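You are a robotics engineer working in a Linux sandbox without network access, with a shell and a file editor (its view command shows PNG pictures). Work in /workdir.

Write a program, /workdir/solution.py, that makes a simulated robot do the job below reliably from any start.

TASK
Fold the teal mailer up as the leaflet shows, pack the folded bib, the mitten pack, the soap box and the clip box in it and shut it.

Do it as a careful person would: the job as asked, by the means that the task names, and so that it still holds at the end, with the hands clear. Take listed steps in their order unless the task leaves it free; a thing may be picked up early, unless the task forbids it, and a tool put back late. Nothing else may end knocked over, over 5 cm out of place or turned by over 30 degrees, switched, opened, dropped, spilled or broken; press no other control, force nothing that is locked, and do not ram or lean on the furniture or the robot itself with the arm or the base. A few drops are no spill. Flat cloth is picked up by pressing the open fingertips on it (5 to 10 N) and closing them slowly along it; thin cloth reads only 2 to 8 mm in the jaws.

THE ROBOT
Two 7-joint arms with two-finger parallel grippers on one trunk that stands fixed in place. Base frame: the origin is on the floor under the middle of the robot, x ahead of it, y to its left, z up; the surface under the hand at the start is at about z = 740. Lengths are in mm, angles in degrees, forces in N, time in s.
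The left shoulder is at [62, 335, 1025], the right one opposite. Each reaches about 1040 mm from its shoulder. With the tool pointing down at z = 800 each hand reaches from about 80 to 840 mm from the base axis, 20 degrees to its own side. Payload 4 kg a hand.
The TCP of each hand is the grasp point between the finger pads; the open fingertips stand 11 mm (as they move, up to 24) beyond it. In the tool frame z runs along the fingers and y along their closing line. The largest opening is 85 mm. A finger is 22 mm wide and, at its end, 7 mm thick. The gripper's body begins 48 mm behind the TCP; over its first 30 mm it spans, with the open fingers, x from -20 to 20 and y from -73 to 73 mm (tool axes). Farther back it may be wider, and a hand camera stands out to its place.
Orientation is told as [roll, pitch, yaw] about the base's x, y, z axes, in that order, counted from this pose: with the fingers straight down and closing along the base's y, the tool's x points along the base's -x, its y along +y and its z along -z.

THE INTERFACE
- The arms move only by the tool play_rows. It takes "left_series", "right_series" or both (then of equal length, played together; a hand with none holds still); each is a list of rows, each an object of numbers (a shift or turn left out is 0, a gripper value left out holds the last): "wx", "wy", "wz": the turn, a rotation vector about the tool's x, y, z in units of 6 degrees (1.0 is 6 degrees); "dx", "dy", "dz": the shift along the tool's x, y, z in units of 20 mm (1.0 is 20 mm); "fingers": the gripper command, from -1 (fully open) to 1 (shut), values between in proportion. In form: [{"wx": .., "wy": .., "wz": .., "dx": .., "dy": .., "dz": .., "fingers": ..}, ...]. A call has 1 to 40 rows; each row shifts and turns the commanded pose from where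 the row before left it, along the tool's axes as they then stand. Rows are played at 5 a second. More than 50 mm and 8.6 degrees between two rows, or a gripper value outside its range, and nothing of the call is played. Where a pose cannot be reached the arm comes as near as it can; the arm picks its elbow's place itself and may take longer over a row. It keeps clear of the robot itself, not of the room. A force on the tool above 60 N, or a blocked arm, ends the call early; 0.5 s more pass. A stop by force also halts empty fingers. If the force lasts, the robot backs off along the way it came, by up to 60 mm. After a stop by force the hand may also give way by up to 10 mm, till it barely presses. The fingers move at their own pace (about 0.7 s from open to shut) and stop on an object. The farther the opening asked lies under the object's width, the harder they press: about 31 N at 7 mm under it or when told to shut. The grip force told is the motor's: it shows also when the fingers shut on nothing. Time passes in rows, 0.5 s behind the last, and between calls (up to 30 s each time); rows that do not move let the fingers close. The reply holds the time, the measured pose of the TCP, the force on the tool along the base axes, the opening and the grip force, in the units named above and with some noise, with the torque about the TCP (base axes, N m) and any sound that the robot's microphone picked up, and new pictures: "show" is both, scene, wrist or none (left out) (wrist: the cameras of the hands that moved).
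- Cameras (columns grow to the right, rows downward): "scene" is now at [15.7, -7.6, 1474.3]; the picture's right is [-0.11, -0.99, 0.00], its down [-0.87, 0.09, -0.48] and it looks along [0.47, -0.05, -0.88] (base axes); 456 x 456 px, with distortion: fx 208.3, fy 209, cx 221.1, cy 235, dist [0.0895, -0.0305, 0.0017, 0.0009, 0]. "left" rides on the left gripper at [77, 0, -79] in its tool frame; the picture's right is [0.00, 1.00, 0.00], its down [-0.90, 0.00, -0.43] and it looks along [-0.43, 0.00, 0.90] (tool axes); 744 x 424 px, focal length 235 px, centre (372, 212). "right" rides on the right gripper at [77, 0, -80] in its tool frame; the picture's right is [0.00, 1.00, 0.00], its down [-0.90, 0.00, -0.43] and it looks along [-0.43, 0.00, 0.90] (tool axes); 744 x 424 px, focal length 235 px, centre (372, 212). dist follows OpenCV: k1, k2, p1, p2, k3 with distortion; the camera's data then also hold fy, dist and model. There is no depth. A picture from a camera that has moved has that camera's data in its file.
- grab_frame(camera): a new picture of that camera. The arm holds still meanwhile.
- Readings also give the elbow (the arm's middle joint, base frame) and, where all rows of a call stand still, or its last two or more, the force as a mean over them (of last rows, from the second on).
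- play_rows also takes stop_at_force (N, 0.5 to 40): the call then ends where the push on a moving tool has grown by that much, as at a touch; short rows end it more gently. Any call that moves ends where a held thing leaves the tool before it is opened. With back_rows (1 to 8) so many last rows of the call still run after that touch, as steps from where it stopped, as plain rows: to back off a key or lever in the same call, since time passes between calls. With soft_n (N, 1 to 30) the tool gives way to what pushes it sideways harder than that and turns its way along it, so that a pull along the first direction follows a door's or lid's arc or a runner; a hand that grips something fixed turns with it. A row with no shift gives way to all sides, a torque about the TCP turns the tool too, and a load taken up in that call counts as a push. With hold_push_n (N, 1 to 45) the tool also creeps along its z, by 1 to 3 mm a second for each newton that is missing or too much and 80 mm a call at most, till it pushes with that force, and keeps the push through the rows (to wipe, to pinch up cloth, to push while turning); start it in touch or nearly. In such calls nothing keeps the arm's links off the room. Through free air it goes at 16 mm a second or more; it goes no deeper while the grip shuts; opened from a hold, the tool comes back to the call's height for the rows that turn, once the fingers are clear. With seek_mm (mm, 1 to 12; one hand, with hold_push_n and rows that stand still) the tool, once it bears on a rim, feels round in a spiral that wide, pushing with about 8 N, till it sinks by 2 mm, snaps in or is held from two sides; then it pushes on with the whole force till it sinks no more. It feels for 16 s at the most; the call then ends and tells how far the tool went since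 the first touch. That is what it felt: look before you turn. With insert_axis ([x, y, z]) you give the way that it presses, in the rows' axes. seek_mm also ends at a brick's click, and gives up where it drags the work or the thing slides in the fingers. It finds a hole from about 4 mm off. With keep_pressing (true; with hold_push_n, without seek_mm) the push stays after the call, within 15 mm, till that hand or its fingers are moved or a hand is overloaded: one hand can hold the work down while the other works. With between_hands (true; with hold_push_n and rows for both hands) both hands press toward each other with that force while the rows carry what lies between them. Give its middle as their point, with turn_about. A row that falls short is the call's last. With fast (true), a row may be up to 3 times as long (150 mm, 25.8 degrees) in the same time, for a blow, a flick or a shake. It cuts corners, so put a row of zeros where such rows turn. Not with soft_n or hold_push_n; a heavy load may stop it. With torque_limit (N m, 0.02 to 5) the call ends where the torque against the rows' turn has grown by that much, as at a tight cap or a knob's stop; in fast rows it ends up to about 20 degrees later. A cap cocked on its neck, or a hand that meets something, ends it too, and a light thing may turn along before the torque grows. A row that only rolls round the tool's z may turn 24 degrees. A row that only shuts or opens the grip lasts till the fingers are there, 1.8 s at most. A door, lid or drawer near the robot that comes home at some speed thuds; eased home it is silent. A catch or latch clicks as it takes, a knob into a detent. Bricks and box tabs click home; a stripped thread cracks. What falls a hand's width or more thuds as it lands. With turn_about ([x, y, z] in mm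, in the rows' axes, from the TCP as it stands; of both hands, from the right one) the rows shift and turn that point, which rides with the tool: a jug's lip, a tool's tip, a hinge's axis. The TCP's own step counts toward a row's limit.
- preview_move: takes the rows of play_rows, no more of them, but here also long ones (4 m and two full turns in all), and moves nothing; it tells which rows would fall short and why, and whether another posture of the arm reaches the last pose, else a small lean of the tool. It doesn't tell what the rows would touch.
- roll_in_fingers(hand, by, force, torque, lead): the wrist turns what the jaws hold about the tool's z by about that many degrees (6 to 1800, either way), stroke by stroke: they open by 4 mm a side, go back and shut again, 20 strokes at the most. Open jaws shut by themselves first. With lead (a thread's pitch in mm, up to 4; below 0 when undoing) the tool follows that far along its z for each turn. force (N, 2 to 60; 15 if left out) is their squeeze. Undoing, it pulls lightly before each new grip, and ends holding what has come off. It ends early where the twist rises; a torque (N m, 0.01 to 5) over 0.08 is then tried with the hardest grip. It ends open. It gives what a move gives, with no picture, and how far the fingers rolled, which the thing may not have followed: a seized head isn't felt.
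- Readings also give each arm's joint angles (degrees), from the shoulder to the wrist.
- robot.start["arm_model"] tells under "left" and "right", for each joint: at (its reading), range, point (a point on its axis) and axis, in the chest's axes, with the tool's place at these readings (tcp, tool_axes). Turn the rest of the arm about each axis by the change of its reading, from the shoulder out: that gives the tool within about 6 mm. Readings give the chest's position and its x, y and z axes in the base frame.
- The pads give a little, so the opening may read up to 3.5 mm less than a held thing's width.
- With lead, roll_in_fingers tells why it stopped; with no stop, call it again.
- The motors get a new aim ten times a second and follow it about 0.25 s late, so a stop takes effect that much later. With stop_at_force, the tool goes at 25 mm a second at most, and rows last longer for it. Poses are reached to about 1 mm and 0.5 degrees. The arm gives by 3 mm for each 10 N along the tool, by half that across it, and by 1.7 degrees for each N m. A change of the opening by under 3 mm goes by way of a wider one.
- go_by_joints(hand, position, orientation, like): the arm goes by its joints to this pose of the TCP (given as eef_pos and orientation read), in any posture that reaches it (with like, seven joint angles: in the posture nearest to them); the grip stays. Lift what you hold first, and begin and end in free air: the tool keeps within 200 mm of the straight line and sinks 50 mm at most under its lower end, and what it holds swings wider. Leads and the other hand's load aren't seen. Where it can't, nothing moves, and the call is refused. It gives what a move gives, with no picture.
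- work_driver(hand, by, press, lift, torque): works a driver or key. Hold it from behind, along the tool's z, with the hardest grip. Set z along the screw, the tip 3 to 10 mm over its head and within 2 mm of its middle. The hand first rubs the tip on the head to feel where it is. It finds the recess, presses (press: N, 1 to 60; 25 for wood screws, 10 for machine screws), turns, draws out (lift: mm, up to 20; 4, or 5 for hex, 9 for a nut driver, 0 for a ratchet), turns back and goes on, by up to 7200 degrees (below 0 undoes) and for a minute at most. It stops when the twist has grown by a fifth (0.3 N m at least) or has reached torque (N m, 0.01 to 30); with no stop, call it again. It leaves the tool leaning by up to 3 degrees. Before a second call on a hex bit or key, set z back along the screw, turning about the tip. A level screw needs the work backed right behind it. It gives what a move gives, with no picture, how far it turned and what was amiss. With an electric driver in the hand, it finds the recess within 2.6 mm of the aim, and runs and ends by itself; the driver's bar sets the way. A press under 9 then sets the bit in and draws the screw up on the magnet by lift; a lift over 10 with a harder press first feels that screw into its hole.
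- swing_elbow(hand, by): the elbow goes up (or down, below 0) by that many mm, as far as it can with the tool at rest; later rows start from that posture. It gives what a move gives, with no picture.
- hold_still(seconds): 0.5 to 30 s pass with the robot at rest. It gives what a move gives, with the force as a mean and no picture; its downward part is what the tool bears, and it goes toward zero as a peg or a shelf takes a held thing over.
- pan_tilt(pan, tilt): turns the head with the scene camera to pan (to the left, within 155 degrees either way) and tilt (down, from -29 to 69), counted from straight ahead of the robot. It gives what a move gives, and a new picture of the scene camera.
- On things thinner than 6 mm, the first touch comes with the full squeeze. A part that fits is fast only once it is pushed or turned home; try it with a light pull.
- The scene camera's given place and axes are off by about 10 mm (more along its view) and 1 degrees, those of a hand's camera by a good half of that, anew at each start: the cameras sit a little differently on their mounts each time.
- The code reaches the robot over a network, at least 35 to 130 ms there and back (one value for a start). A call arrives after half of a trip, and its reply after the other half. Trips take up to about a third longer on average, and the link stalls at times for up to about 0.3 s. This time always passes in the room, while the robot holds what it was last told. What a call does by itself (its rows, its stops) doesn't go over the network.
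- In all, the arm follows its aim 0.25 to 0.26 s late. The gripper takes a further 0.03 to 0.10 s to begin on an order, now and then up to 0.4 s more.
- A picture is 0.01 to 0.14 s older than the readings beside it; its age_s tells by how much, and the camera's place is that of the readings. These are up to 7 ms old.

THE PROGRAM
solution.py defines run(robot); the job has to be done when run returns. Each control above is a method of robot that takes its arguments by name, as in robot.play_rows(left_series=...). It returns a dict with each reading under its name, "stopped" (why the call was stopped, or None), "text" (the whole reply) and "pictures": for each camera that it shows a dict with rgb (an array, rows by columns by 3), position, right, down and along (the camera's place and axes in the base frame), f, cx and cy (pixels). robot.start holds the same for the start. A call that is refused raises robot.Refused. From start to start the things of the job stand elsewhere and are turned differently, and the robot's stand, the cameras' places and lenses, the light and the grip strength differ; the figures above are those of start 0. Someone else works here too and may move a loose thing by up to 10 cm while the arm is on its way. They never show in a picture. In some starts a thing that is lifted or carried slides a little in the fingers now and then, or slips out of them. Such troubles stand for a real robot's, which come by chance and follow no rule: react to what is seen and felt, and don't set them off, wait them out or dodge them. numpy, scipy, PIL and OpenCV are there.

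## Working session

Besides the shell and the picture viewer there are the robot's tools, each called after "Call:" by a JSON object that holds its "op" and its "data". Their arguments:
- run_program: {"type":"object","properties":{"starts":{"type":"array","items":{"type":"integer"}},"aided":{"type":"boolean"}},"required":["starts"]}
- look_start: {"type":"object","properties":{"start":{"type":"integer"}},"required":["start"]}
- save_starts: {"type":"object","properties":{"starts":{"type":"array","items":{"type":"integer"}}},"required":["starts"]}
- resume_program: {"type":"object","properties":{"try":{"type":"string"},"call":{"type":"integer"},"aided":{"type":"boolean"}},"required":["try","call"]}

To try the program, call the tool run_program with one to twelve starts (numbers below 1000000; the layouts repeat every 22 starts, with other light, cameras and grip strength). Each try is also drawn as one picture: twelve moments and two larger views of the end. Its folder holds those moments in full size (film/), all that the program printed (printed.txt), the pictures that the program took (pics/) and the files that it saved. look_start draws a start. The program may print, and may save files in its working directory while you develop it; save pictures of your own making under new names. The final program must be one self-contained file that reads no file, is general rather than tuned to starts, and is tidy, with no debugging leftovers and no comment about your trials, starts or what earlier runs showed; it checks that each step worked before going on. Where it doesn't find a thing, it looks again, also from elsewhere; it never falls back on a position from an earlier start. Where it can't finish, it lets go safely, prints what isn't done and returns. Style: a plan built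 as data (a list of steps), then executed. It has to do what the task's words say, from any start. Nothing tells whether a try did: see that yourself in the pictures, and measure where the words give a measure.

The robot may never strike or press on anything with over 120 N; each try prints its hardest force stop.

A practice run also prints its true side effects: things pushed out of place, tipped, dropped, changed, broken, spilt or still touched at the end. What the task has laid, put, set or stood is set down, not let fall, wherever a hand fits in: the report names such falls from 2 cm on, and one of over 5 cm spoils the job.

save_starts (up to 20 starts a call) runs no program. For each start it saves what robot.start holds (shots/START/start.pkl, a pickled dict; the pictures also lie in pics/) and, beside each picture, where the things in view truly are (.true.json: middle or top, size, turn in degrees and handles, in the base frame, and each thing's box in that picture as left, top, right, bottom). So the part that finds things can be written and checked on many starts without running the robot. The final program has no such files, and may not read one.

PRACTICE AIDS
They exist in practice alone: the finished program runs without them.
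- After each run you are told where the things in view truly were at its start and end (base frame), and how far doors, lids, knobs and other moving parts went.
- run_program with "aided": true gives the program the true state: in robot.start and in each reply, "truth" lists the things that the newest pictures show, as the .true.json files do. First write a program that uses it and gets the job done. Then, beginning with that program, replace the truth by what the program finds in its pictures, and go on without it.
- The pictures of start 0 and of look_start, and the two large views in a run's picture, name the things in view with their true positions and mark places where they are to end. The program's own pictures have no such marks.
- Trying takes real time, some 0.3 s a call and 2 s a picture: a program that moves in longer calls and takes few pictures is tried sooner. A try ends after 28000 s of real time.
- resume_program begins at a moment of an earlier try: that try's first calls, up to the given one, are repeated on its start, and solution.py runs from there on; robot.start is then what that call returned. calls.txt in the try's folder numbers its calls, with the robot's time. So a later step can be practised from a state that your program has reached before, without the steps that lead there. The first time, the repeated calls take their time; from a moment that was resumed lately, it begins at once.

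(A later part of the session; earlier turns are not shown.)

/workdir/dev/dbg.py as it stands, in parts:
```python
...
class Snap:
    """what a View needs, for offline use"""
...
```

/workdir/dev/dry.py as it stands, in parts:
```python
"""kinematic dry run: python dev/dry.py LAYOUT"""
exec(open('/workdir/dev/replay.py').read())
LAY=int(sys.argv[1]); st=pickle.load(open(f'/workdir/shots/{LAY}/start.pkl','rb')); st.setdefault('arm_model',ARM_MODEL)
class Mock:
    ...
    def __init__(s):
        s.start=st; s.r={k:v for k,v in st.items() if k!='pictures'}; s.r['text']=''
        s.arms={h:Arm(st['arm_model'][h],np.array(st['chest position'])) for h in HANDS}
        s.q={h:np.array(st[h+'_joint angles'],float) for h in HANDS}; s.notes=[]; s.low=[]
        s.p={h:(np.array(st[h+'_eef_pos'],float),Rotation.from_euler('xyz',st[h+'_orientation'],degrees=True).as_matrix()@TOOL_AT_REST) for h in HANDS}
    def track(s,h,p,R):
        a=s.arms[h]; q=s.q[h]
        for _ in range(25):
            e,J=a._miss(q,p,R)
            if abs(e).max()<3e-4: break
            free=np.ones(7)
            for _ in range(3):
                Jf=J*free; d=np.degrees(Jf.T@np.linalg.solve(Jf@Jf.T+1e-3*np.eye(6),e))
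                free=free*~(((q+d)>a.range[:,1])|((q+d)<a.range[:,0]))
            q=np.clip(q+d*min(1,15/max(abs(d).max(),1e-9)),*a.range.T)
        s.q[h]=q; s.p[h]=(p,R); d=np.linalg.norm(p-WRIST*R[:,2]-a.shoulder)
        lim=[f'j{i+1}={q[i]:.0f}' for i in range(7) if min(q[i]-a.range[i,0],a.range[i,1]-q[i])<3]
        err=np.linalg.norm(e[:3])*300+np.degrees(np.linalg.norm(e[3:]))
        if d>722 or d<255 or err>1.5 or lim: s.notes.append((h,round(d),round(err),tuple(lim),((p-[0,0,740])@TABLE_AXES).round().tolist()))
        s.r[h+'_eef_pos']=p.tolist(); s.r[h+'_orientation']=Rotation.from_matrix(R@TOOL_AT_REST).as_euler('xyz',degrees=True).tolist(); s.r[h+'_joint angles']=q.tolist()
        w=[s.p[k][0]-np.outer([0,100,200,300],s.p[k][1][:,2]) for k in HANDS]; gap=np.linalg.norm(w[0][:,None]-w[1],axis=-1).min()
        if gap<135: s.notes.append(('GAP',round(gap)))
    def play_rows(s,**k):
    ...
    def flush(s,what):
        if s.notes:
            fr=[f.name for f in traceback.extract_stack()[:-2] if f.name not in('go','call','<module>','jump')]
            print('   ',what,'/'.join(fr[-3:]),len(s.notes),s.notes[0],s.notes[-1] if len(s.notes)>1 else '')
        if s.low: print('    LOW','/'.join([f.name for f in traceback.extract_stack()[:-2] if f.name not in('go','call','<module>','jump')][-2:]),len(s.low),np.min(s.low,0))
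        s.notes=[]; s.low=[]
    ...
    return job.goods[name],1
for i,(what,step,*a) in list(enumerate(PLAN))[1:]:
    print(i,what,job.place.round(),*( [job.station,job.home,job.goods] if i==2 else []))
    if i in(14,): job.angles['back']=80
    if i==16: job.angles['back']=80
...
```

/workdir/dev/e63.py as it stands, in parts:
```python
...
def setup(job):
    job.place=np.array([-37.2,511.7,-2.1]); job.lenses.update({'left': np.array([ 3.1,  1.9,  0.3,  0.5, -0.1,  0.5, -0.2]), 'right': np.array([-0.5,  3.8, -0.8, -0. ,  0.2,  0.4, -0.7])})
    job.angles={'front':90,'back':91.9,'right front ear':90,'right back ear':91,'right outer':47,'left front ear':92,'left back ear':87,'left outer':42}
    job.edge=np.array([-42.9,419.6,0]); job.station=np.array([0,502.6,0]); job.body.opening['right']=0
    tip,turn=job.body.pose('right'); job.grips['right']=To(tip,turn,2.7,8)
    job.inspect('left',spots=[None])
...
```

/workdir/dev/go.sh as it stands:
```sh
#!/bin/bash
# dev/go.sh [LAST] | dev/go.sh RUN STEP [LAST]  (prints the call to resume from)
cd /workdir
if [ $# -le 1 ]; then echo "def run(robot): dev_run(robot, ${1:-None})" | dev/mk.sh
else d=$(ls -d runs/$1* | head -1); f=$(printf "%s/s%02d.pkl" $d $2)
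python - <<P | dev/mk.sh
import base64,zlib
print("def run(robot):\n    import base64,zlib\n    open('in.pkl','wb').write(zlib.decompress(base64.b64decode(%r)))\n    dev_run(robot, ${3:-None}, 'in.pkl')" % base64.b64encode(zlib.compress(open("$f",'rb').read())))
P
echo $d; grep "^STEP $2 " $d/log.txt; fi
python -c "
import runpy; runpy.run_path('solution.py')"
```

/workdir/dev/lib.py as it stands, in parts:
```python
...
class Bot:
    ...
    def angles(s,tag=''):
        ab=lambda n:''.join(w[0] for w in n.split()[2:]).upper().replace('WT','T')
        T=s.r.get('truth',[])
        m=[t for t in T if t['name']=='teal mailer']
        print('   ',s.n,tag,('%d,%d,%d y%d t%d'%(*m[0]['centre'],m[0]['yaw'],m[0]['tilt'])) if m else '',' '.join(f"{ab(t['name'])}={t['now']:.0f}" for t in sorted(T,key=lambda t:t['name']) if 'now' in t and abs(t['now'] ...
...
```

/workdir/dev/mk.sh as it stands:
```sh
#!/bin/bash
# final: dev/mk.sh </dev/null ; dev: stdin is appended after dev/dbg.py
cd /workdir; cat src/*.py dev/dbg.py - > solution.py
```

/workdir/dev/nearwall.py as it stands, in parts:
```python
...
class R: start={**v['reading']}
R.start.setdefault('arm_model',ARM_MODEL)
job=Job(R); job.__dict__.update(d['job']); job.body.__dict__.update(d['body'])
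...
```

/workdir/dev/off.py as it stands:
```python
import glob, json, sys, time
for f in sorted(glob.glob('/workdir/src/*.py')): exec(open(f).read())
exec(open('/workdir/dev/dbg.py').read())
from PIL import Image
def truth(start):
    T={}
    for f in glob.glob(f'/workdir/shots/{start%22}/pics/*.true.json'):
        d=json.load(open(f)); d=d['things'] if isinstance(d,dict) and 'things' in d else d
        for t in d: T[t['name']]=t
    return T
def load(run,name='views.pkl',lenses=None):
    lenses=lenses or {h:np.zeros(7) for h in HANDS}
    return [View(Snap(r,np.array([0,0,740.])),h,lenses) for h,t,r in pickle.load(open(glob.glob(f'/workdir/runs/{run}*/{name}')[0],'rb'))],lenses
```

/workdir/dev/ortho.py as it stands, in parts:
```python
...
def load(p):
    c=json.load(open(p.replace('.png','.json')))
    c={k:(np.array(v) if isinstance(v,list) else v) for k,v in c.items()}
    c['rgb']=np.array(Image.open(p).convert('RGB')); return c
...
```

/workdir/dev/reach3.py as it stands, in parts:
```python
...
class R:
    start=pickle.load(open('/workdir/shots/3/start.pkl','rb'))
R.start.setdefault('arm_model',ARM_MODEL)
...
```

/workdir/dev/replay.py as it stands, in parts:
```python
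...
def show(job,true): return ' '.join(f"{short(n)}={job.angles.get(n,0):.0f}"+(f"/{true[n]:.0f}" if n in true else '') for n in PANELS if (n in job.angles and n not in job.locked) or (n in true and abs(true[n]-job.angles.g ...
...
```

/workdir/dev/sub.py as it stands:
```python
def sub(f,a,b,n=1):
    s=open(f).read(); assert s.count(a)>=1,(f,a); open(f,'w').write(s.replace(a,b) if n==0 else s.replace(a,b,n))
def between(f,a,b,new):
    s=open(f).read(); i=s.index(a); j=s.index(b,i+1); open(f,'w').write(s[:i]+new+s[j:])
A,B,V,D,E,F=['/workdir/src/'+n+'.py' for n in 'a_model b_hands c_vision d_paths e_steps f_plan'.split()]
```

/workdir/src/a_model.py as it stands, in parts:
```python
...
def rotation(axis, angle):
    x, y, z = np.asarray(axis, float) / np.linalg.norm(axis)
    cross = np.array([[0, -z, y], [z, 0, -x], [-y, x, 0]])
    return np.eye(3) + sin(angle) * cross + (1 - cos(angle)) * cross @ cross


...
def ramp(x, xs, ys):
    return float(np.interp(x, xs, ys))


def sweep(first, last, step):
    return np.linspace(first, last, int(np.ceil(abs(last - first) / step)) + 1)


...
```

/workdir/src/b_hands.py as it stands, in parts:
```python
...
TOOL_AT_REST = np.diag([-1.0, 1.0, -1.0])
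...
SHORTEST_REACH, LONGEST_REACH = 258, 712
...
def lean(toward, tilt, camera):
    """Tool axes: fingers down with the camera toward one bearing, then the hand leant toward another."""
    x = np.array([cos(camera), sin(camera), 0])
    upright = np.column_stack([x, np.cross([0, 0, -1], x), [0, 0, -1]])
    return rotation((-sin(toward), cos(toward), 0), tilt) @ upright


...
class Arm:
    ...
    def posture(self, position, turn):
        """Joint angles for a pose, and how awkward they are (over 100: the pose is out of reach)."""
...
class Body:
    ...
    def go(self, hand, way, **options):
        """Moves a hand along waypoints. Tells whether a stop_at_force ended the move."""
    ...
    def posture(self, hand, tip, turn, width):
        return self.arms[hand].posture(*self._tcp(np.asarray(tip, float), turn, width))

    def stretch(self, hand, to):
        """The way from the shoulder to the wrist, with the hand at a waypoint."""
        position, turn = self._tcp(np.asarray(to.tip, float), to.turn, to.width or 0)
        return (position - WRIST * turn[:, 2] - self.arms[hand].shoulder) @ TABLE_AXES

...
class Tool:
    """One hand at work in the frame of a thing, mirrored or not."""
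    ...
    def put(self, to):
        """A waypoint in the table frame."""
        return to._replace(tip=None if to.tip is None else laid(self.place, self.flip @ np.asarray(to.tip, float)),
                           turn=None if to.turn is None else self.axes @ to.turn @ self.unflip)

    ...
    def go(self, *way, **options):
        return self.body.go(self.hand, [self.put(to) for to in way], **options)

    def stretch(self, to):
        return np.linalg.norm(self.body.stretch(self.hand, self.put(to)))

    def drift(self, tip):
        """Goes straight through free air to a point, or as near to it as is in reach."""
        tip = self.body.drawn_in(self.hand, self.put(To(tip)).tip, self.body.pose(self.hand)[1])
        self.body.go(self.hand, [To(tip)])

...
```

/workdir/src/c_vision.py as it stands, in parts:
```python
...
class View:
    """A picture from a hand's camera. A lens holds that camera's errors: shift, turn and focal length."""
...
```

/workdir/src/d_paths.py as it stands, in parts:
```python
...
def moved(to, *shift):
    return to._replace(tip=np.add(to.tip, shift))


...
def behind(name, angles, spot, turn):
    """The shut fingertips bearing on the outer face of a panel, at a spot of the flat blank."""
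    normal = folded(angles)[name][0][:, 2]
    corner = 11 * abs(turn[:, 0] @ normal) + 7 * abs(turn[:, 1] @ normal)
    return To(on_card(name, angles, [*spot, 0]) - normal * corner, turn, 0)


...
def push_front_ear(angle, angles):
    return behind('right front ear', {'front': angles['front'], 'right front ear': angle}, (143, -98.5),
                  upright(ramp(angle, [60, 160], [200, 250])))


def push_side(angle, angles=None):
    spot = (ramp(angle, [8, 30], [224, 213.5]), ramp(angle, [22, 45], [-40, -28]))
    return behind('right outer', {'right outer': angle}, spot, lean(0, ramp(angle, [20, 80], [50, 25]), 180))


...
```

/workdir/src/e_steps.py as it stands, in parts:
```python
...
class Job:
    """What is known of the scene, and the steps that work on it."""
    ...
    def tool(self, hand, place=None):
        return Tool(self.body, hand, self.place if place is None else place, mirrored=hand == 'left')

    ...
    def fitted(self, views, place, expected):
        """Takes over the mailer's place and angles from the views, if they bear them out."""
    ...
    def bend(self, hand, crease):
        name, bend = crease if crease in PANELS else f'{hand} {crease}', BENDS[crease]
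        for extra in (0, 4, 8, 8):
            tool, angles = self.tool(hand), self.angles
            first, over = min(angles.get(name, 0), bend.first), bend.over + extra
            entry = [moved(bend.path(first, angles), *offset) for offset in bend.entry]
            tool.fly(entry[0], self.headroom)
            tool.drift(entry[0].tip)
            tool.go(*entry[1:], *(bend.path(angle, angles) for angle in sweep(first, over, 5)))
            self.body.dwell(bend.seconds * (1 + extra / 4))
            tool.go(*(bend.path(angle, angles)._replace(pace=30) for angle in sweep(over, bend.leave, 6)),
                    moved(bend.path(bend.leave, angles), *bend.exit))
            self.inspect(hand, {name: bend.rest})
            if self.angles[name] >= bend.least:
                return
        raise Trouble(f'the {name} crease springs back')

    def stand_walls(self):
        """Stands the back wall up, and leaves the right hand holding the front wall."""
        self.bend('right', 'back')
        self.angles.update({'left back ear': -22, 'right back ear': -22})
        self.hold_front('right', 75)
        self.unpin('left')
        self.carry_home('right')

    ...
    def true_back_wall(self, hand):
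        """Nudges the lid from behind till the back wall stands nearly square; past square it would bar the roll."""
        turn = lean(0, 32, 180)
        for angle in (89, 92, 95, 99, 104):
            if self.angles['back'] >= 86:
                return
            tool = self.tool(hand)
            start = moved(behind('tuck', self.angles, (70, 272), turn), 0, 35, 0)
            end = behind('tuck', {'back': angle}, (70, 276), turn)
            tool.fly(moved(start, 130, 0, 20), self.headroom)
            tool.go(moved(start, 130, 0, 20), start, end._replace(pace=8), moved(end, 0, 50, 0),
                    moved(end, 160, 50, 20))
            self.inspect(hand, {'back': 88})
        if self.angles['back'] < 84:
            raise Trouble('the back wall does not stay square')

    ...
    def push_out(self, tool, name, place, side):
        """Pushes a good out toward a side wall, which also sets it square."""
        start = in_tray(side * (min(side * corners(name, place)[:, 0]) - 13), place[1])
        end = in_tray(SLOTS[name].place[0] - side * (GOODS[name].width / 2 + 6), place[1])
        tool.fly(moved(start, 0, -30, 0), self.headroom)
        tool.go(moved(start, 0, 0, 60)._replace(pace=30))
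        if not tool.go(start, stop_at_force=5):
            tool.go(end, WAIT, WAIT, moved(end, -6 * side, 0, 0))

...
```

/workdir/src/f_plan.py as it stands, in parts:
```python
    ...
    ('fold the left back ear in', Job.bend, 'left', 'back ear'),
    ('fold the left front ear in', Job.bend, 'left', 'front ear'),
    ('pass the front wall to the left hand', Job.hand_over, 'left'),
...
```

```bash
cd /workdir; python - <<'P'
import json,glob
for f in sorted(glob.glob('runs/088_start201/pics/*.json'))[-17:]:
    p=json.load(open(f))['position']; s=1 if 'right' in f else -1
    print(f[-14:], round(-p[1]-170*s), round(p[0]+40), round(p[2]-740))
P
grep "FIT\|STEP" runs/085_start179/log.txt | sed -n '/STEP 5/,$p' | grep -o "STEP [0-9]*\|[0-9] \[[^]]*\] err" | tr '\n' ' ' | sed 's/ err//g; s/  */ /g' | cut -c1-1800
python - <<'P'
exec(open('/workdir/dev/sub.py').read())
sub(B,'''    def drift(self, tip):''','''    def eased(self, to):
        """This waypoint, with the hand leant a little toward its shoulder if the arm is short for it."""
        u, v, _ = self.body.stretch(self.hand, self.put(to)) @ self.axes
        tilt = ramp(self.stretch(to) - LONGEST_REACH, [0, 60], [0, 12])
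        return to._replace(turn=rotation((v, -u, 0), tilt) @ to.turn)

    def drift(self, tip):''')
sub(E,'''            tool.go(moved(start, 130, 0, 20), start, end._replace(pace=8), moved(end, 0, 50, 0),
                    moved(end, 160, 50, 20))''','''            tool.go(*map(tool.eased, (moved(start, 130, 0, 20), start, end._replace(pace=8), moved(end, 0, 50, 0),
                                      moved(end, 160, 50, 20))))''')
sub(E,'''        tool.go(moved(start, 0, 0, 60)._replace(pace=30))
        if not tool.go(start, stop_at_force=5):''','''        tool.go(tool.eased(moved(start, 0, 0, 60)._replace(pace=30)))
        if not tool.go(tool.eased(start), stop_at_force=5):''')
s=open('/workdir/dev/dry.py').read()
s=s.replace("    if i in(14,): job.angles['back']=80","    if i==2 and len(sys.argv)>3: job.home=np.array(sys.argv[2:5],float)\n    if i in(6,9,14): job.angles['back']={6:87,9:79,14:74}[i]")
s=s.replace("if d>722 or d<255 or err>1.5 or lim:","if d>722 or err>1.5 or (len(sys.argv)<4 and (d<255 or lim)):").replace("if gap<135:","if gap<(135 if len(sys.argv)<4 else 108):")
s=s.replace("s.notes[0],s.notes[-1] if len(s.notes)>1 else ''","max(s.notes,key=lambda n:n[1])")
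open('/workdir/dev/dry.py','w').write(s)
P
echo; for h in "260 531 0" "240 551 0" "239 565 3" "275 540 -4"; do (timeout 500 python dev/dry.py 3 $h | grep -v "LOW" | awk '/^[0-9]/{s=$1;next}{print s,$0}' | cut -c1-150 > "/tmp/dry_${h// /_}.txt") & done; wait; tail -n 40 /tmp/dry_2*.txt
```

```text
/103_left.json 273 532 241
106_right.json 179 366 380
108_right.json 137 521 261
111_right.json 313 557 300
113_right.json 130 387 240
122_right.json 178 366 380
151_right.json 202 347 379
164_right.json 208 346 380
/183_left.json 224 528 381
/195_left.json 223 529 381
/206_left.json 223 528 380
219_right.json 240 547 380
231_right.json 240 545 380
244_right.json 241 545 380
255_right.json 240 545 380
/268_left.json 223 528 381
/280_left.json 225 528 381
STEP 5 9 [282.6 451.6 -46.5] 1 [258.6 531.8 0.3] STEP 6 5 [259.1 531.4 0.1] STEP 7 6 [258.9 531.1 0.2] STEP 8 2 [260.5 533. 0.1] STEP 9 7 [260.1 532.9 0.2] STEP 10 2 [260.2 533. 0.2] STEP 11 2 [259.3 532.4 0.4] STEP 12 9 [259.1 535.5 0.4] STEP 13 6 [260.7 535. 0.2] STEP 14 3 [259.3 535.4 0.5] STEP 15 4 [260.1 535.7 0.2] STEP 16 STEP 17 2 [259.9 537.1 0.6] STEP 18 2 [260.1 535.3 0.1] 1 [261.5 536.5 0.2] 4 [261. 537.1 0.3] STEP 19 8 [260.1 535.2 0.1] 8 [260. 536.1 0.4] 5 [260.6 536.6 0.4] STEP 20 2 [261.3 535.2 0.3] 9 [261.1 536.6 0.4] STEP 21 8 [261. 536.3 -0. ] 9 [262.6 536.7 0.1] STEP 22 STEP 23 9 [262.3 537.4 1.1] STEP 24 6 [262.2 537. 0.3] STEP 25 STEP 26 3 [260.2 538.9 0.1] STEP 27 1 [260.7 538.6 0.2] STEP 28 0 [221.2 569.5 0.1] STEP 29 7 [221.8 569.1 0.5] STEP 30 4 [221.8 569.3 0.1] 2 [224.8 571.8 1.4] 

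==> /tmp/dry_239_565_3.txt <==
9     rows bend 12 ('right', 770, 25, (), [418.0, 695.0, 36.0])
23     rows bend 1 ('left', 723, 0, (), [93.0, 663.0, 142.0])
26     rows bend 7 ('right', 751, 14, ('j6=115',), [414.0, 680.0, 147.0])

==> /tmp/dry_240_551_0.txt <==
9     rows bend 5 ('right', 742, 5, ('j4=2', 'j6=116'), [426.0, 671.0, 36.0])
23     rows bend 2 ('left', 729, 0, (), [99.0, 656.0, 142.0])
26     rows bend 1 ('right', 725, 0, (), [421.0, 656.0, 147.0])

==> /tmp/dry_260_531_0.txt <==
9     rows bend 3 ('right', 734, 0, ('j4=2', 'j6=116'), [446.0, 651.0, 36.0])

==> /tmp/dry_275_540_-4.txt <==
9     rows bend 2 ('right', 728, 0, (), [469.0, 647.0, 36.0])
14     rows roll_side 1 ('left', 722, 0, (), [192.0, 546.0, 91.0])
23     rows bend 10 ('left', 757, 14, (), [142.0, 655.0, 142.0])
```

```bash
cd /workdir; cat > /tmp/t.py <<'P'
exec(open('/workdir/dev/replay.py').read())
import json
st=pickle.load(open('/workdir/shots/3/start.pkl','rb')); st.setdefault('arm_model',ARM_MODEL)
class R: start=st
job=Job(R); job.place=np.array([240,546,0.])
job.angles={'back':76,'front':90,'left back ear':90,'right back ear':90,'left front ear':90,'right front ear':90,'right outer':42}
for n,hand,exp in (('255','right',{}),('268','left',{}),('280','left',{'left outer':44})):
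    pic=json.load(open(f'/workdir/runs/088_start201/pics/{n}_{hand}.json')); pic['rgb']=np.array(Image.open(f'/workdir/runs/088_start201/pics/{n}_{hand}.png').convert('RGB'))
    C=np.column_stack([pic[k] for k in('right','down','along')]); Ct=np.array([[0,1,0],[-.9,0,-.43],[-.43,0,.9]]).T
    Rt=Rotation.from_matrix(C@np.linalg.inv(Ct)).as_matrix()
    rd={hand+'_eef_pos':np.array(pic['position'])-Rt@[77,0,-79],hand+'_orientation':Rotation.from_matrix(Rt@TOOL_AT_REST).as_euler('xyz',degrees=True),hand+'_width':85,'pictures':{hand:pic}}
    v=View(Snap(rd,np.array([0,0,740.])),hand,job.lenses)
    print(job.fitted([v],job.place,exp),job.place,show(job,{}))
tool=job.tool('left'); turn=lean(0,32,180)
start=moved(behind('tuck',job.angles,(70,272),turn),0,35,0)
for t in (moved(start,130,0,20),moved(start,52,0,8),moved(start,26,0,4),start,tool.eased(start)):
    p=tool.put(t); print(t.tip,round(tool.stretch(t)),job.body.posture('left',p.tip,p.turn,0))
P
python /tmp/t.py; grep -h "as far as\|out of reach" runs/08[015]*/log.txt | cut -c1-260 | head; sed -n '/STEP 14/,+7p' runs/085_start179/log.txt | cut -c1-200
```

```text
TROUBLE the mitten pack is out of reach, or there is no room to set it aside
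102 258s play r tip[155.2 283.4 132.5] F[-0.5 -0.2  0.6] w0.0 j7 3 oF[ 2.6 -5.7 21.7] right hand out of reach, approached as far as the arm can: row 4 (row 4: joint 4 at its end (1 is at the shoulder); short by 8.0 mm and 0.0 degrees)
TROUBLE the folded bib is out of reach, or there is no room to set it aside
241 906s play l tip[ 78.2 151.4 205. ] F[-1.2  0.2 -0.4] w0.0 j7 58 oF[-1.4  0.6  4.7] left hand out of reach, approached as far as the arm can: row 7 (row 7: joint 4 at its end (1 is at the shoulder); short by 9.0 mm and 0.0 degrees)
331 1185s play l tip[-1.7 -1.6 84.7] F[-0.   0.6  0. ] w0.0 j7 125 oF[0.1 0.2 9.9] left hand out of reach, approached as far as the arm can: row 8 (row 8: joint 4 at its end (1 is at the shoulder); short by 11.0 mm and 0.0 degrees)
STEP 14 roll the left side wall in call 236 real 1064s
238 898s play r tip[ 74.2 -61.6  35.3] F[-1.3 -0.1  4.4] w2.8 j7 -108 oF[0.1 1.  0.6] 
239 900s play l tip[188.5  17.  290.6] F[-0.6 -0.1 -0.4] w0.0 j7 134 oF[-0.6  0.1  4.3] 
240 904s go_b l tip[201.6 148.4 282.5] F[1.1 0.4 0.3] w0.0 j7 64 oF[-0.5  0.5  3.9] 
241 906s play l tip[ 78.2 151.4 205. ] F[-1.2  0.2 -0.4] w0.0 j7 58 oF[-1.4  0.6  4.7] left hand out of reach, approached as far as the arm can: row 7 (row 7: joint 4 at its end (1 is at the shoulder)
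242 911s play l tip[231.1 123.2 238.1] F[ 0.3  0.7 -1. ] w0.0 j7 72 oF[-1.4 -0.3  4.5] 
243 913s play l tip[232.3 123.5 285.2] F[-0.4  0.5 -0.7] w0.0 j7 69 oF[-0.3 -0.8  4.4] 
245 916s play l tip[232.7 122.9 285.7] F[ 0.1 -0.6 -0.2] w84.6 j7 69 oF[-0.9  0.7  3.7] Traceback (most recent call last):
  File "/tmp/t.py", line 12, in <module>
    v=View(Snap(rd,np.array([0,0,740.])),hand,job.lenses)
  File "<string>", line 28, in __init__
  File "<string>", line 42, in _hands_in_view
  File "<string>", line 106, in pose
  File "<string>", line 95, in measured
KeyError: 'left_orientation'
```

```bash
cd /workdir; sed -i "s/    v=View(Snap/    o=other(hand); rd.update({o+'_eef_pos':[484,-240+(75 if o=='left' else -75),800],o+'_orientation':[0,0,90 if o=='right' else -90],o+'_width':3})\n    v=View(Snap/" /tmp/t.py; python /tmp/t.py
```

```text
True [239.6 548.5  -1.4] Fr=89 Ba=72 RFE=88 RBE=89 RO=41 LFE=90 LBE=83
True [243.9 548.6  -0.1] Fr=91 Ba=75 RFE=88 RBE=97 RO=35 LFE=87 LBE=86
True [243.6 549.3  -0.2] Fr=90 Ba=77 RFE=88 RBE=99 RO=33 LFE=86 LBE=86 LO=43
[200.  153.3 225. ] 707 (array([  6.9,  64.6, -52.9,  29.3,  18.6,  80.2,  61.2]), np.float64(1.6181135903051354))
[122.  153.3 213. ] 729 (array([ 21.2,  69.3, -23.2,  11. ,  -6.7,  86.1,  63. ]), np.float64(1.0261732328448339))
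[ 96.  153.3 209. ] 738 (array([ 28.5,  75.3, -77.5,   2. ,  49.7,  92.5,  63.5]), np.float64(2357.3224799133877))
[ 70.  153.3 205. ] 748 (array([ 34.5,  76.4, -79. ,   2. ,  52.9,  95.1,  68. ]), np.float64(5256.992929225206))
[ 70.  153.3 205. ] 711 (array([ 21.9,  64. , -24.2,  27.9,  -6.6,  67.2,  64.9]), np.float64(0.4134805757274249))
```

```bash
cd /workdir; python - <<'P'
exec(open('/workdir/dev/sub.py').read())
sub(E,'''            tool.go(*entry[1:], *(bend.path(angle, angles) for angle in sweep(first, over, 5)))''','''            tool.go(*map(tool.eased, entry[1:] + [bend.path(angle, angles) for angle in sweep(first, over, 5)]))''')
s=open('/workdir/dev/dry.py').read()
s=s.replace("for i,(what,step,*a) in","""_e=Tool.eased
def eased(s,to):
    if s.stretch(to)>713: print('    EASED',traceback.extract_stack()[-2].name,round(s.stretch(to)),round(s.stretch(_e(s,to))),np.round(to.tip))
    return _e(s,to)
Tool.eased=eased
for i,(what,step,*a) in""")
open('/workdir/dev/dry.py','w').write(s)
P
rm /tmp/dry_*; for h in "3 260 531 0" "3 240 551 0" "3 275 540 -4" "0 400" "15 470" "18 340"; do (timeout 500 python dev/dry.py $h | grep -v "LOW\|j7" | awk '/^[0-9]/{s=$1;next}{print s,$0}' | cut -c1-110 > "/tmp/dry_${h// /_}.txt") & done; wait; tail -n 22 /tmp/dry_*.txt; awk 'length>120' src/*.py; cat src/*.py > keep/v9.py; dev/go.sh
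```

```text
==> /tmp/dry_0_400.txt <==
5     EASED bend 715 713 [151. 285. 136.]
18     rows pack/arrange/push_out 3 ('GAP', 130)
18     rows pack/arrange/push_out 12 ('GAP', 118)
18     rows pack/arrange/push_out 3 ('GAP', 132)
19     rows pack/arrange/push_out 3 ('GAP', 130)
19     rows pack/arrange/push_out 12 ('GAP', 119)
19     rows pack/arrange/push_out 3 ('GAP', 132)
27     rows bend_tuck 32 ('GAP', 132)
27     rows bend_tuck 4 ('GAP', 125)
27     rows fly/rise/drift 3 ('GAP', 133)
27     rows inspect/view/fly 2 ('GAP', 131)

==> /tmp/dry_15_470.txt <==
5     EASED bend 736 716 [151. 290. 130.]
5     EASED bend 733 716 [ 31. 290. 110.]
18     rows pack/arrange/push_out 3 ('GAP', 130)
18     rows pack/arrange/push_out 12 ('GAP', 118)
18     rows pack/arrange/push_out 3 ('GAP', 132)
19     rows pack/arrange/push_out 3 ('GAP', 130)
19     rows pack/arrange/push_out 12 ('GAP', 119)
19     rows pack/arrange/push_out 3 ('GAP', 132)
27     rows bend_tuck 32 ('GAP', 132)
27     rows bend_tuck 4 ('GAP', 125)
27     rows fly/rise/drift 3 ('GAP', 133)
27     rows inspect/view/fly 2 ('GAP', 131)

==> /tmp/dry_18_340.txt <==
18     rows pack/arrange/push_out 3 ('GAP', 130)
18     rows pack/arrange/push_out 12 ('GAP', 118)
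18     rows pack/arrange/push_out 3 ('GAP', 132)
19     rows pack/arrange/push_out 3 ('GAP', 130)
19     rows pack/arrange/push_out 12 ('GAP', 119)
19     rows pack/arrange/push_out 3 ('GAP', 132)
27     rows bend_tuck 32 ('GAP', 132)
27     rows bend_tuck 4 ('GAP', 125)
27     rows fly/rise/drift 3 ('GAP', 133)
27     rows inspect/view/fly 2 ('GAP', 131)

==> /tmp/dry_3_240_551_0.txt <==
9     EASED bend 742 719 [167. 116.  21.]
9     EASED bend 726 715 [127. 116.  16.]
14     EASED true_back_wall 714 712 [200. 163. 222.]
14     EASED true_back_wall 754 711 [ 70. 163. 202.]
14     EASED true_back_wall 724 712 [ 70. 123. 217.]
16     EASED true_back_wall 729 714 [200. 141. 228.]
16     EASED true_back_wall 728 714 [230. 123. 237.]
18     EASED push_out 734 709 [ 9.  2. 76.]
18     EASED push_out 727 710 [ 9.  2. 16.]
23     EASED bend 716 712 [168. 100. 128.]
23     EASED bend 729 713 [128. 100. 123.]
23     EASED bend 718 712 [128.  88. 123.]
23     EASED bend 713 712 [131.  84. 123.]
26     EASED bend 725 714 [168. 100. 128.]

==> /tmp/dry_3_260_531_0.txt <==
9     EASED bend 734 717 [167. 116.  21.]
9     EASED bend 716 713 [127. 116.  16.]
14     EASED true_back_wall 746 711 [ 70. 163. 202.]
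14     EASED true_back_wall 717 712 [ 70. 123. 217.]
16     EASED true_back_wall 720 713 [200. 141. 228.]
16     EASED true_back_wall 720 713 [230. 123. 237.]
18     EASED push_out 739 708 [ 9.  2. 76.]
18     EASED push_out 732 709 [ 9.  2. 16.]
23     EASED bend 719 712 [128. 100. 123.]
26     EASED bend 714 712 [168. 100. 128.]

==> /tmp/dry_3_275_540_-4.txt <==
6     EASED bend 715 713 [127. 114.  21.]
9     EASED bend 728 716 [167. 116.  21.]
14     EASED true_back_wall 742 712 [200. 163. 222.]
14     EASED true_back_wall 781 720 [ 70. 163. 202.]
14     EASED true_back_wall 750 711 [ 70. 123. 217.]
14     rows roll_side 1 ('left', 722, 0, (), [192.0, 546.0, 91.0])
16     EASED true_back_wall 715 712 [200. 141. 228.]
16     EASED true_back_wall 715 712 [230. 123. 237.]
18     EASED push_out 753 706 [ 9.  2. 76.]
18     EASED push_out 746 707 [ 9.  2. 16.]
23     EASED bend 744 714 [168. 100. 128.]
23     EASED bend 757 714 [128. 100. 123.]
23     EASED bend 746 714 [128.  88. 123.]
23     EASED bend 741 714 [131.  84. 123.]
23     EASED bend 738 713 [133.  81. 123.]
23     EASED bend 732 713 [134.  78. 123.]
23     EASED bend 722 713 [135.  72. 123.]
```

Call:
{"op": "run_program", "data": {"starts": [201,223,245,267,289,147,155,153,140,144], "aided": true}}

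```text
start 201: the program ran to its end; ended at 1853 s after 574 calls; force stops 0; side effects: none; picture: runs/089_start201/film.png
truly, at the start (base frame, mm): teal mailer middle [507.0, -370.0, 741.0], turned -140.0 degrees; folded bib middle [701.0, -105.0, 748.0], turned -30.0 degrees; teal mailer inside top [510.0, -373.0, 743.0], turned -140.0 degrees; mitten pack middle [888.0, -422.0, 748.0], turned 55.0 degrees; soap box middle [205.0, -693.0, 749.0], turned 28.0 degrees; clip box middle [278.0, -568.0, 748.0], turned 51.0 degrees; teal mailer right wall top middle [376.0, -478.0, 741.0], turned to 0.0 degrees (shut 90.0, open 0.0); teal mailer right inner wall middle [350.0, -500.0, 741.0], turned to 0.0 degrees (shut 90.0, open 0.0); teal mailer right outer wall middle [403.0, -456.0, 741.0], turned to -0.0 degrees (shut 90.0, open 0.0); teal mailer right back ear middle [467.0, -521.0, 741.0], turned to 0.0 degrees (shut 90.0, open 0.0); teal mailer right front ear middle [352.0, -381.0, 741.0], turned to -0.0 degrees (shut 90.0, open 0.0); teal mailer left front ear middle [547.0, -219.0, 741.0], turned to -0.0 degrees (shut 90.0, open 0.0); teal mailer right lid wing middle [535.0, -585.0, 741.0], turned to 0.0 degrees (shut 90.0, open 0.0); teal mailer back wall middle [566.0, -441.0, 741.0], turned to -0.0 degrees (shut 90.0, open 0.0); teal mailer front wall middle [449.0, -299.0, 741.0], turned to 0.0 degrees (shut 90.0, open 0.0); teal mailer lid middle [624.0, -511.0, 741.0], turned to -0.0 degrees (shut 90.0, open 0.0)
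truly, at the end (base frame, mm): teal mailer middle [554.0, -243.0, 741.0], turned -90.0 degrees; folded bib middle [564.0, -183.0, 751.0], turned -2.0 degrees; teal mailer inside top [558.0, -243.0, 743.0], turned -90.0 degrees; mitten pack middle [558.0, -303.0, 751.0], turned -180.0 degrees; soap box middle [580.0, -242.0, 752.0], turned 90.0 degrees; clip box middle [536.0, -242.0, 751.0], turned 89.0 degrees; teal mailer left wall top middle [554.0, -143.0, 804.0], turned to 91.2 degrees (shut 90.0, open 0.0); teal mailer right wall top middle [554.0, -343.0, 805.0], turned to 88.9 degrees (shut 90.0, open 0.0); teal mailer left outer wall middle [554.0, -139.0, 773.0], turned to 89.6 degrees (shut 90.0, open 0.0); teal mailer right outer wall middle [554.0, -346.0, 773.0], turned to 89.6 degrees (shut 90.0, open 0.0); teal mailer left lid wing middle [554.0, -153.0, 779.0], turned to 95.0 degrees (shut 90.0, open 0.0); teal mailer right front ear middle [519.0, -343.0, 773.0], turned to 89.5 degrees (shut 90.0, open 0.0); teal mailer right inner wall middle [554.0, -339.0, 774.0], turned to 90.5 degrees (shut 90.0, open 0.0); teal mailer right lid wing middle [554.0, -333.0, 779.0], turned to 95.5 degrees (shut 90.0, open 0.0); mailer leaflet middle [625.0, -855.0, 873.0], turned -122.0 degrees; teal mailer lid middle [554.0, -243.0, 802.0], turned to 90.9 degrees (shut 90.0, open 0.0)
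truly, parts that move: teal mailer right wall top turns from 90 (shut) to 0 (open) degrees: 0 at the start, 0 to 99.3 on the way, 88.9 at the end; teal mailer right inner wall turns from 90 (shut) to 0 (open) degrees: 0 at the start, 0 to 109.9 on the way, 90.5 at the end; teal mailer right outer wall turns from 90 (shut) to 0 (open) degrees: -0 at the start, -0 to 90.3 on the way, 89.6 at the end; teal mailer right back ear turns from 90 (shut) to 0 (open) degrees: 0 at the start, -52.1 to 150.8 on the way, 89.5 at the end; teal mailer right front ear turns from 90 (shut) to 0 (open) degrees: -0 at the start, -0 to 152.3 on the way, 89.5 at the end; teal mailer left front ear turns from 90 (shut) to 0 (open) degrees: -0 at the start, -0 to 153.4 on the way, 89.5 at the end; teal mailer right lid wing turns from 90 (shut) to 0 (open) degrees: 0 at the start, 0 to 162.1 on the way, 95.5 at the end; teal mailer back wall turns from 90 (shut) to 0 (open) degrees: -0 at the start, -0 to 154.1 on the way, 91.2 at the end
done 2001s

start 223: the program ran to its end; ended at 1822 s after 541 calls; force stops 0; side effects: none; picture: runs/089_start223/film.png
truly, at the start (base frame, mm): teal mailer middle [507.0, -370.0, 741.0], turned -140.0 degrees; folded bib middle [701.0, -105.0, 748.0], turned -30.0 degrees; teal mailer inside top [510.0, -373.0, 743.0], turned -140.0 degrees; mitten pack middle [888.0, -422.0, 748.0], turned 55.0 degrees; soap box middle [205.0, -693.0, 749.0], turned 28.0 degrees; clip box middle [278.0, -568.0, 748.0], turned 51.0 degrees; teal mailer right inner wall middle [350.0, -500.0, 741.0], turned to 0.0 degrees (shut 90.0, open 0.0); teal mailer right wall top middle [376.0, -478.0, 741.0], turned to 0.0 degrees (shut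 90.0, open 0.0); teal mailer right outer wall middle [403.0, -456.0, 741.0], turned to -0.0 degrees (shut 90.0, open 0.0); teal mailer right front ear middle [352.0, -381.0, 741.0], turned to -0.0 degrees (shut 90.0, open 0.0); teal mailer right back ear middle [467.0, -521.0, 741.0], turned to 0.0 degrees (shut 90.0, open 0.0); teal mailer front wall middle [449.0, -299.0, 741.0], turned to 0.0 degrees (shut 90.0, open 0.0); teal mailer right lid wing middle [535.0, -585.0, 741.0], turned to 0.0 degrees (shut 90.0, open 0.0); teal mailer back wall middle [566.0, -441.0, 741.0], turned to -0.0 degrees (shut 90.0, open 0.0); teal mailer lid middle [624.0, -511.0, 741.0], turned to -0.0 degrees (shut 90.0, open 0.0); teal mailer left front ear middle [547.0, -219.0, 741.0], turned to -0.0 degrees (shut 90.0, open 0.0)
truly, at the end (base frame, mm): teal mailer middle [558.0, -244.0, 741.0], turned -89.0 degrees; folded bib middle [561.0, -185.0, 751.0], turned -179.0 degrees; teal mailer inside top [562.0, -244.0, 743.0], turned -89.0 degrees; mitten pack middle [565.0, -304.0, 751.0], turned -178.0 degrees; soap box middle [587.0, -245.0, 752.0], turned 91.0 degrees; clip box middle [540.0, -246.0, 751.0], turned 91.0 degrees; teal mailer left wall top middle [556.0, -144.0, 804.0], turned to 91.3 degrees (shut 90.0, open 0.0); teal mailer right wall top middle [560.0, -344.0, 805.0], turned to 88.8 degrees (shut 90.0, open 0.0); teal mailer left outer wall middle [556.0, -141.0, 773.0], turned to 89.6 degrees (shut 90.0, open 0.0); teal mailer right outer wall middle [560.0, -348.0, 773.0], turned to 89.6 degrees (shut 90.0, open 0.0); teal mailer left lid wing middle [557.0, -153.0, 779.0], turned to 91.2 degrees (shut 90.0, open 0.0); teal mailer right front ear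 middle [524.0, -345.0, 774.0], turned to 89.5 degrees (shut 90.0, open 0.0); teal mailer right lid wing middle [560.0, -334.0, 779.0], turned to 94.7 degrees (shut 90.0, open 0.0); teal mailer right inner wall middle [560.0, -341.0, 774.0], turned to 90.6 degrees (shut 90.0, open 0.0); teal mailer right back ear middle [593.0, -344.0, 771.0], turned to 89.5 degrees (shut 90.0, open 0.0); mailer leaflet middle [613.0, -861.0, 873.0], turned -119.0 degrees
truly, parts that move: teal mailer right inner wall turns from 90 (shut) to 0 (open) degrees: 0 at the start, 0 to 110 on the way, 90.6 at the end; teal mailer right wall top turns from 90 (shut) to 0 (open) degrees: 0 at the start, 0 to 99.3 on the way, 88.8 at the end; teal mailer right outer wall turns from 90 (shut) to 0 (open) degrees: -0 at the start, -0 to 90.3 on the way, 89.6 at the end; teal mailer right front ear turns from 90 (shut) to 0 (open) degrees: -0 at the start, -0 to 152.3 on the way, 89.5 at the end; teal mailer right back ear turns from 90 (shut) to 0 (open) degrees: 0 at the start, -35.4 to 152.4 on the way, 89.5 at the end; teal mailer front wall turns from 90 (shut) to 0 (open) degrees: 0 at the start, 0 to 89.9 on the way, 84.8 at the end; teal mailer right lid wing turns from 90 (shut) to 0 (open) degrees: 0 at the start, 0 to 159.8 on the way, 94.7 at the end; teal mailer back wall turns from 90 (shut) to 0 (open) degrees: -0 at the start, -0 to 149.7 on the way, 91.2 at the end
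done 2079s

start 245: the program ran to its end; ended at 1906 s after 541 calls; force stops 0; side effects: none; picture: runs/089_start245/film.png
truly, at the start (base frame, mm): teal mailer middle [507.0, -370.0, 741.0], turned -140.0 degrees; folded bib middle [701.0, -105.0, 748.0], turned -30.0 degrees; teal mailer inside top [510.0, -373.0, 743.0], turned -140.0 degrees; mitten pack middle [888.0, -422.0, 748.0], turned 55.0 degrees; soap box middle [205.0, -693.0, 749.0], turned 28.0 degrees; clip box middle [278.0, -568.0, 748.0], turned 51.0 degrees; teal mailer right wall top middle [376.0, -478.0, 741.0], turned to 0.0 degrees (shut 90.0, open 0.0); teal mailer right inner wall middle [350.0, -500.0, 741.0], turned to 0.0 degrees (shut 90.0, open 0.0); teal mailer right outer wall middle [403.0, -456.0, 741.0], turned to -0.0 degrees (shut 90.0, open 0.0); teal mailer right front ear middle [352.0, -381.0, 741.0], turned to -0.0 degrees (shut 90.0, open 0.0); teal mailer right back ear middle [467.0, -521.0, 741.0], turned to 0.0 degrees (shut 90.0, open 0.0); teal mailer front wall middle [449.0, -299.0, 741.0], turned to 0.0 degrees (shut 90.0, open 0.0); teal mailer right lid wing middle [535.0, -585.0, 741.0], turned to 0.0 degrees (shut 90.0, open 0.0); teal mailer back wall middle [566.0, -441.0, 741.0], turned to -0.0 degrees (shut 90.0, open 0.0); teal mailer lid middle [624.0, -511.0, 741.0], turned to -0.0 degrees (shut 90.0, open 0.0); teal mailer left outer wall middle [611.0, -284.0, 741.0], turned to -0.0 degrees (shut 90.0, open 0.0)
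truly, at the end (base frame, mm): teal mailer middle [552.0, -244.0, 741.0], turned -92.0 degrees; folded bib middle [565.0, -186.0, 751.0], turned -2.0 degrees; teal mailer inside top [556.0, -244.0, 743.0], turned -92.0 degrees; mitten pack middle [555.0, -301.0, 751.0], turned 178.0 degrees; soap box middle [583.0, -245.0, 752.0], turned 87.0 degrees; clip box middle [533.0, -243.0, 751.0], turned 89.0 degrees; teal mailer left wall top middle [555.0, -144.0, 804.0], turned to 90.5 degrees (shut 90.0, open 0.0); teal mailer right wall top middle [549.0, -344.0, 805.0], turned to 90.2 degrees (shut 90.0, open 0.0); teal mailer left outer wall middle [555.0, -140.0, 773.0], turned to 89.6 degrees (shut 90.0, open 0.0); teal mailer right outer wall middle [549.0, -347.0, 773.0], turned to 89.6 degrees (shut 90.0, open 0.0); teal mailer left lid wing middle [555.0, -152.0, 779.0], turned to 90.4 degrees (shut 90.0, open 0.0); teal mailer right lid wing middle [549.0, -336.0, 779.0], turned to 89.5 degrees (shut 90.0, open 0.0); teal mailer right front ear middle [513.0, -343.0, 774.0], turned to 89.5 degrees (shut 90.0, open 0.0); teal mailer right inner wall middle [549.0, -340.0, 773.0], turned to 89.2 degrees (shut 90.0, open 0.0); mailer leaflet middle [614.0, -866.0, 873.0], turned -120.0 degrees; teal mailer lid middle [552.0, -244.0, 802.0], turned to 90.9 degrees (shut 90.0, open 0.0)
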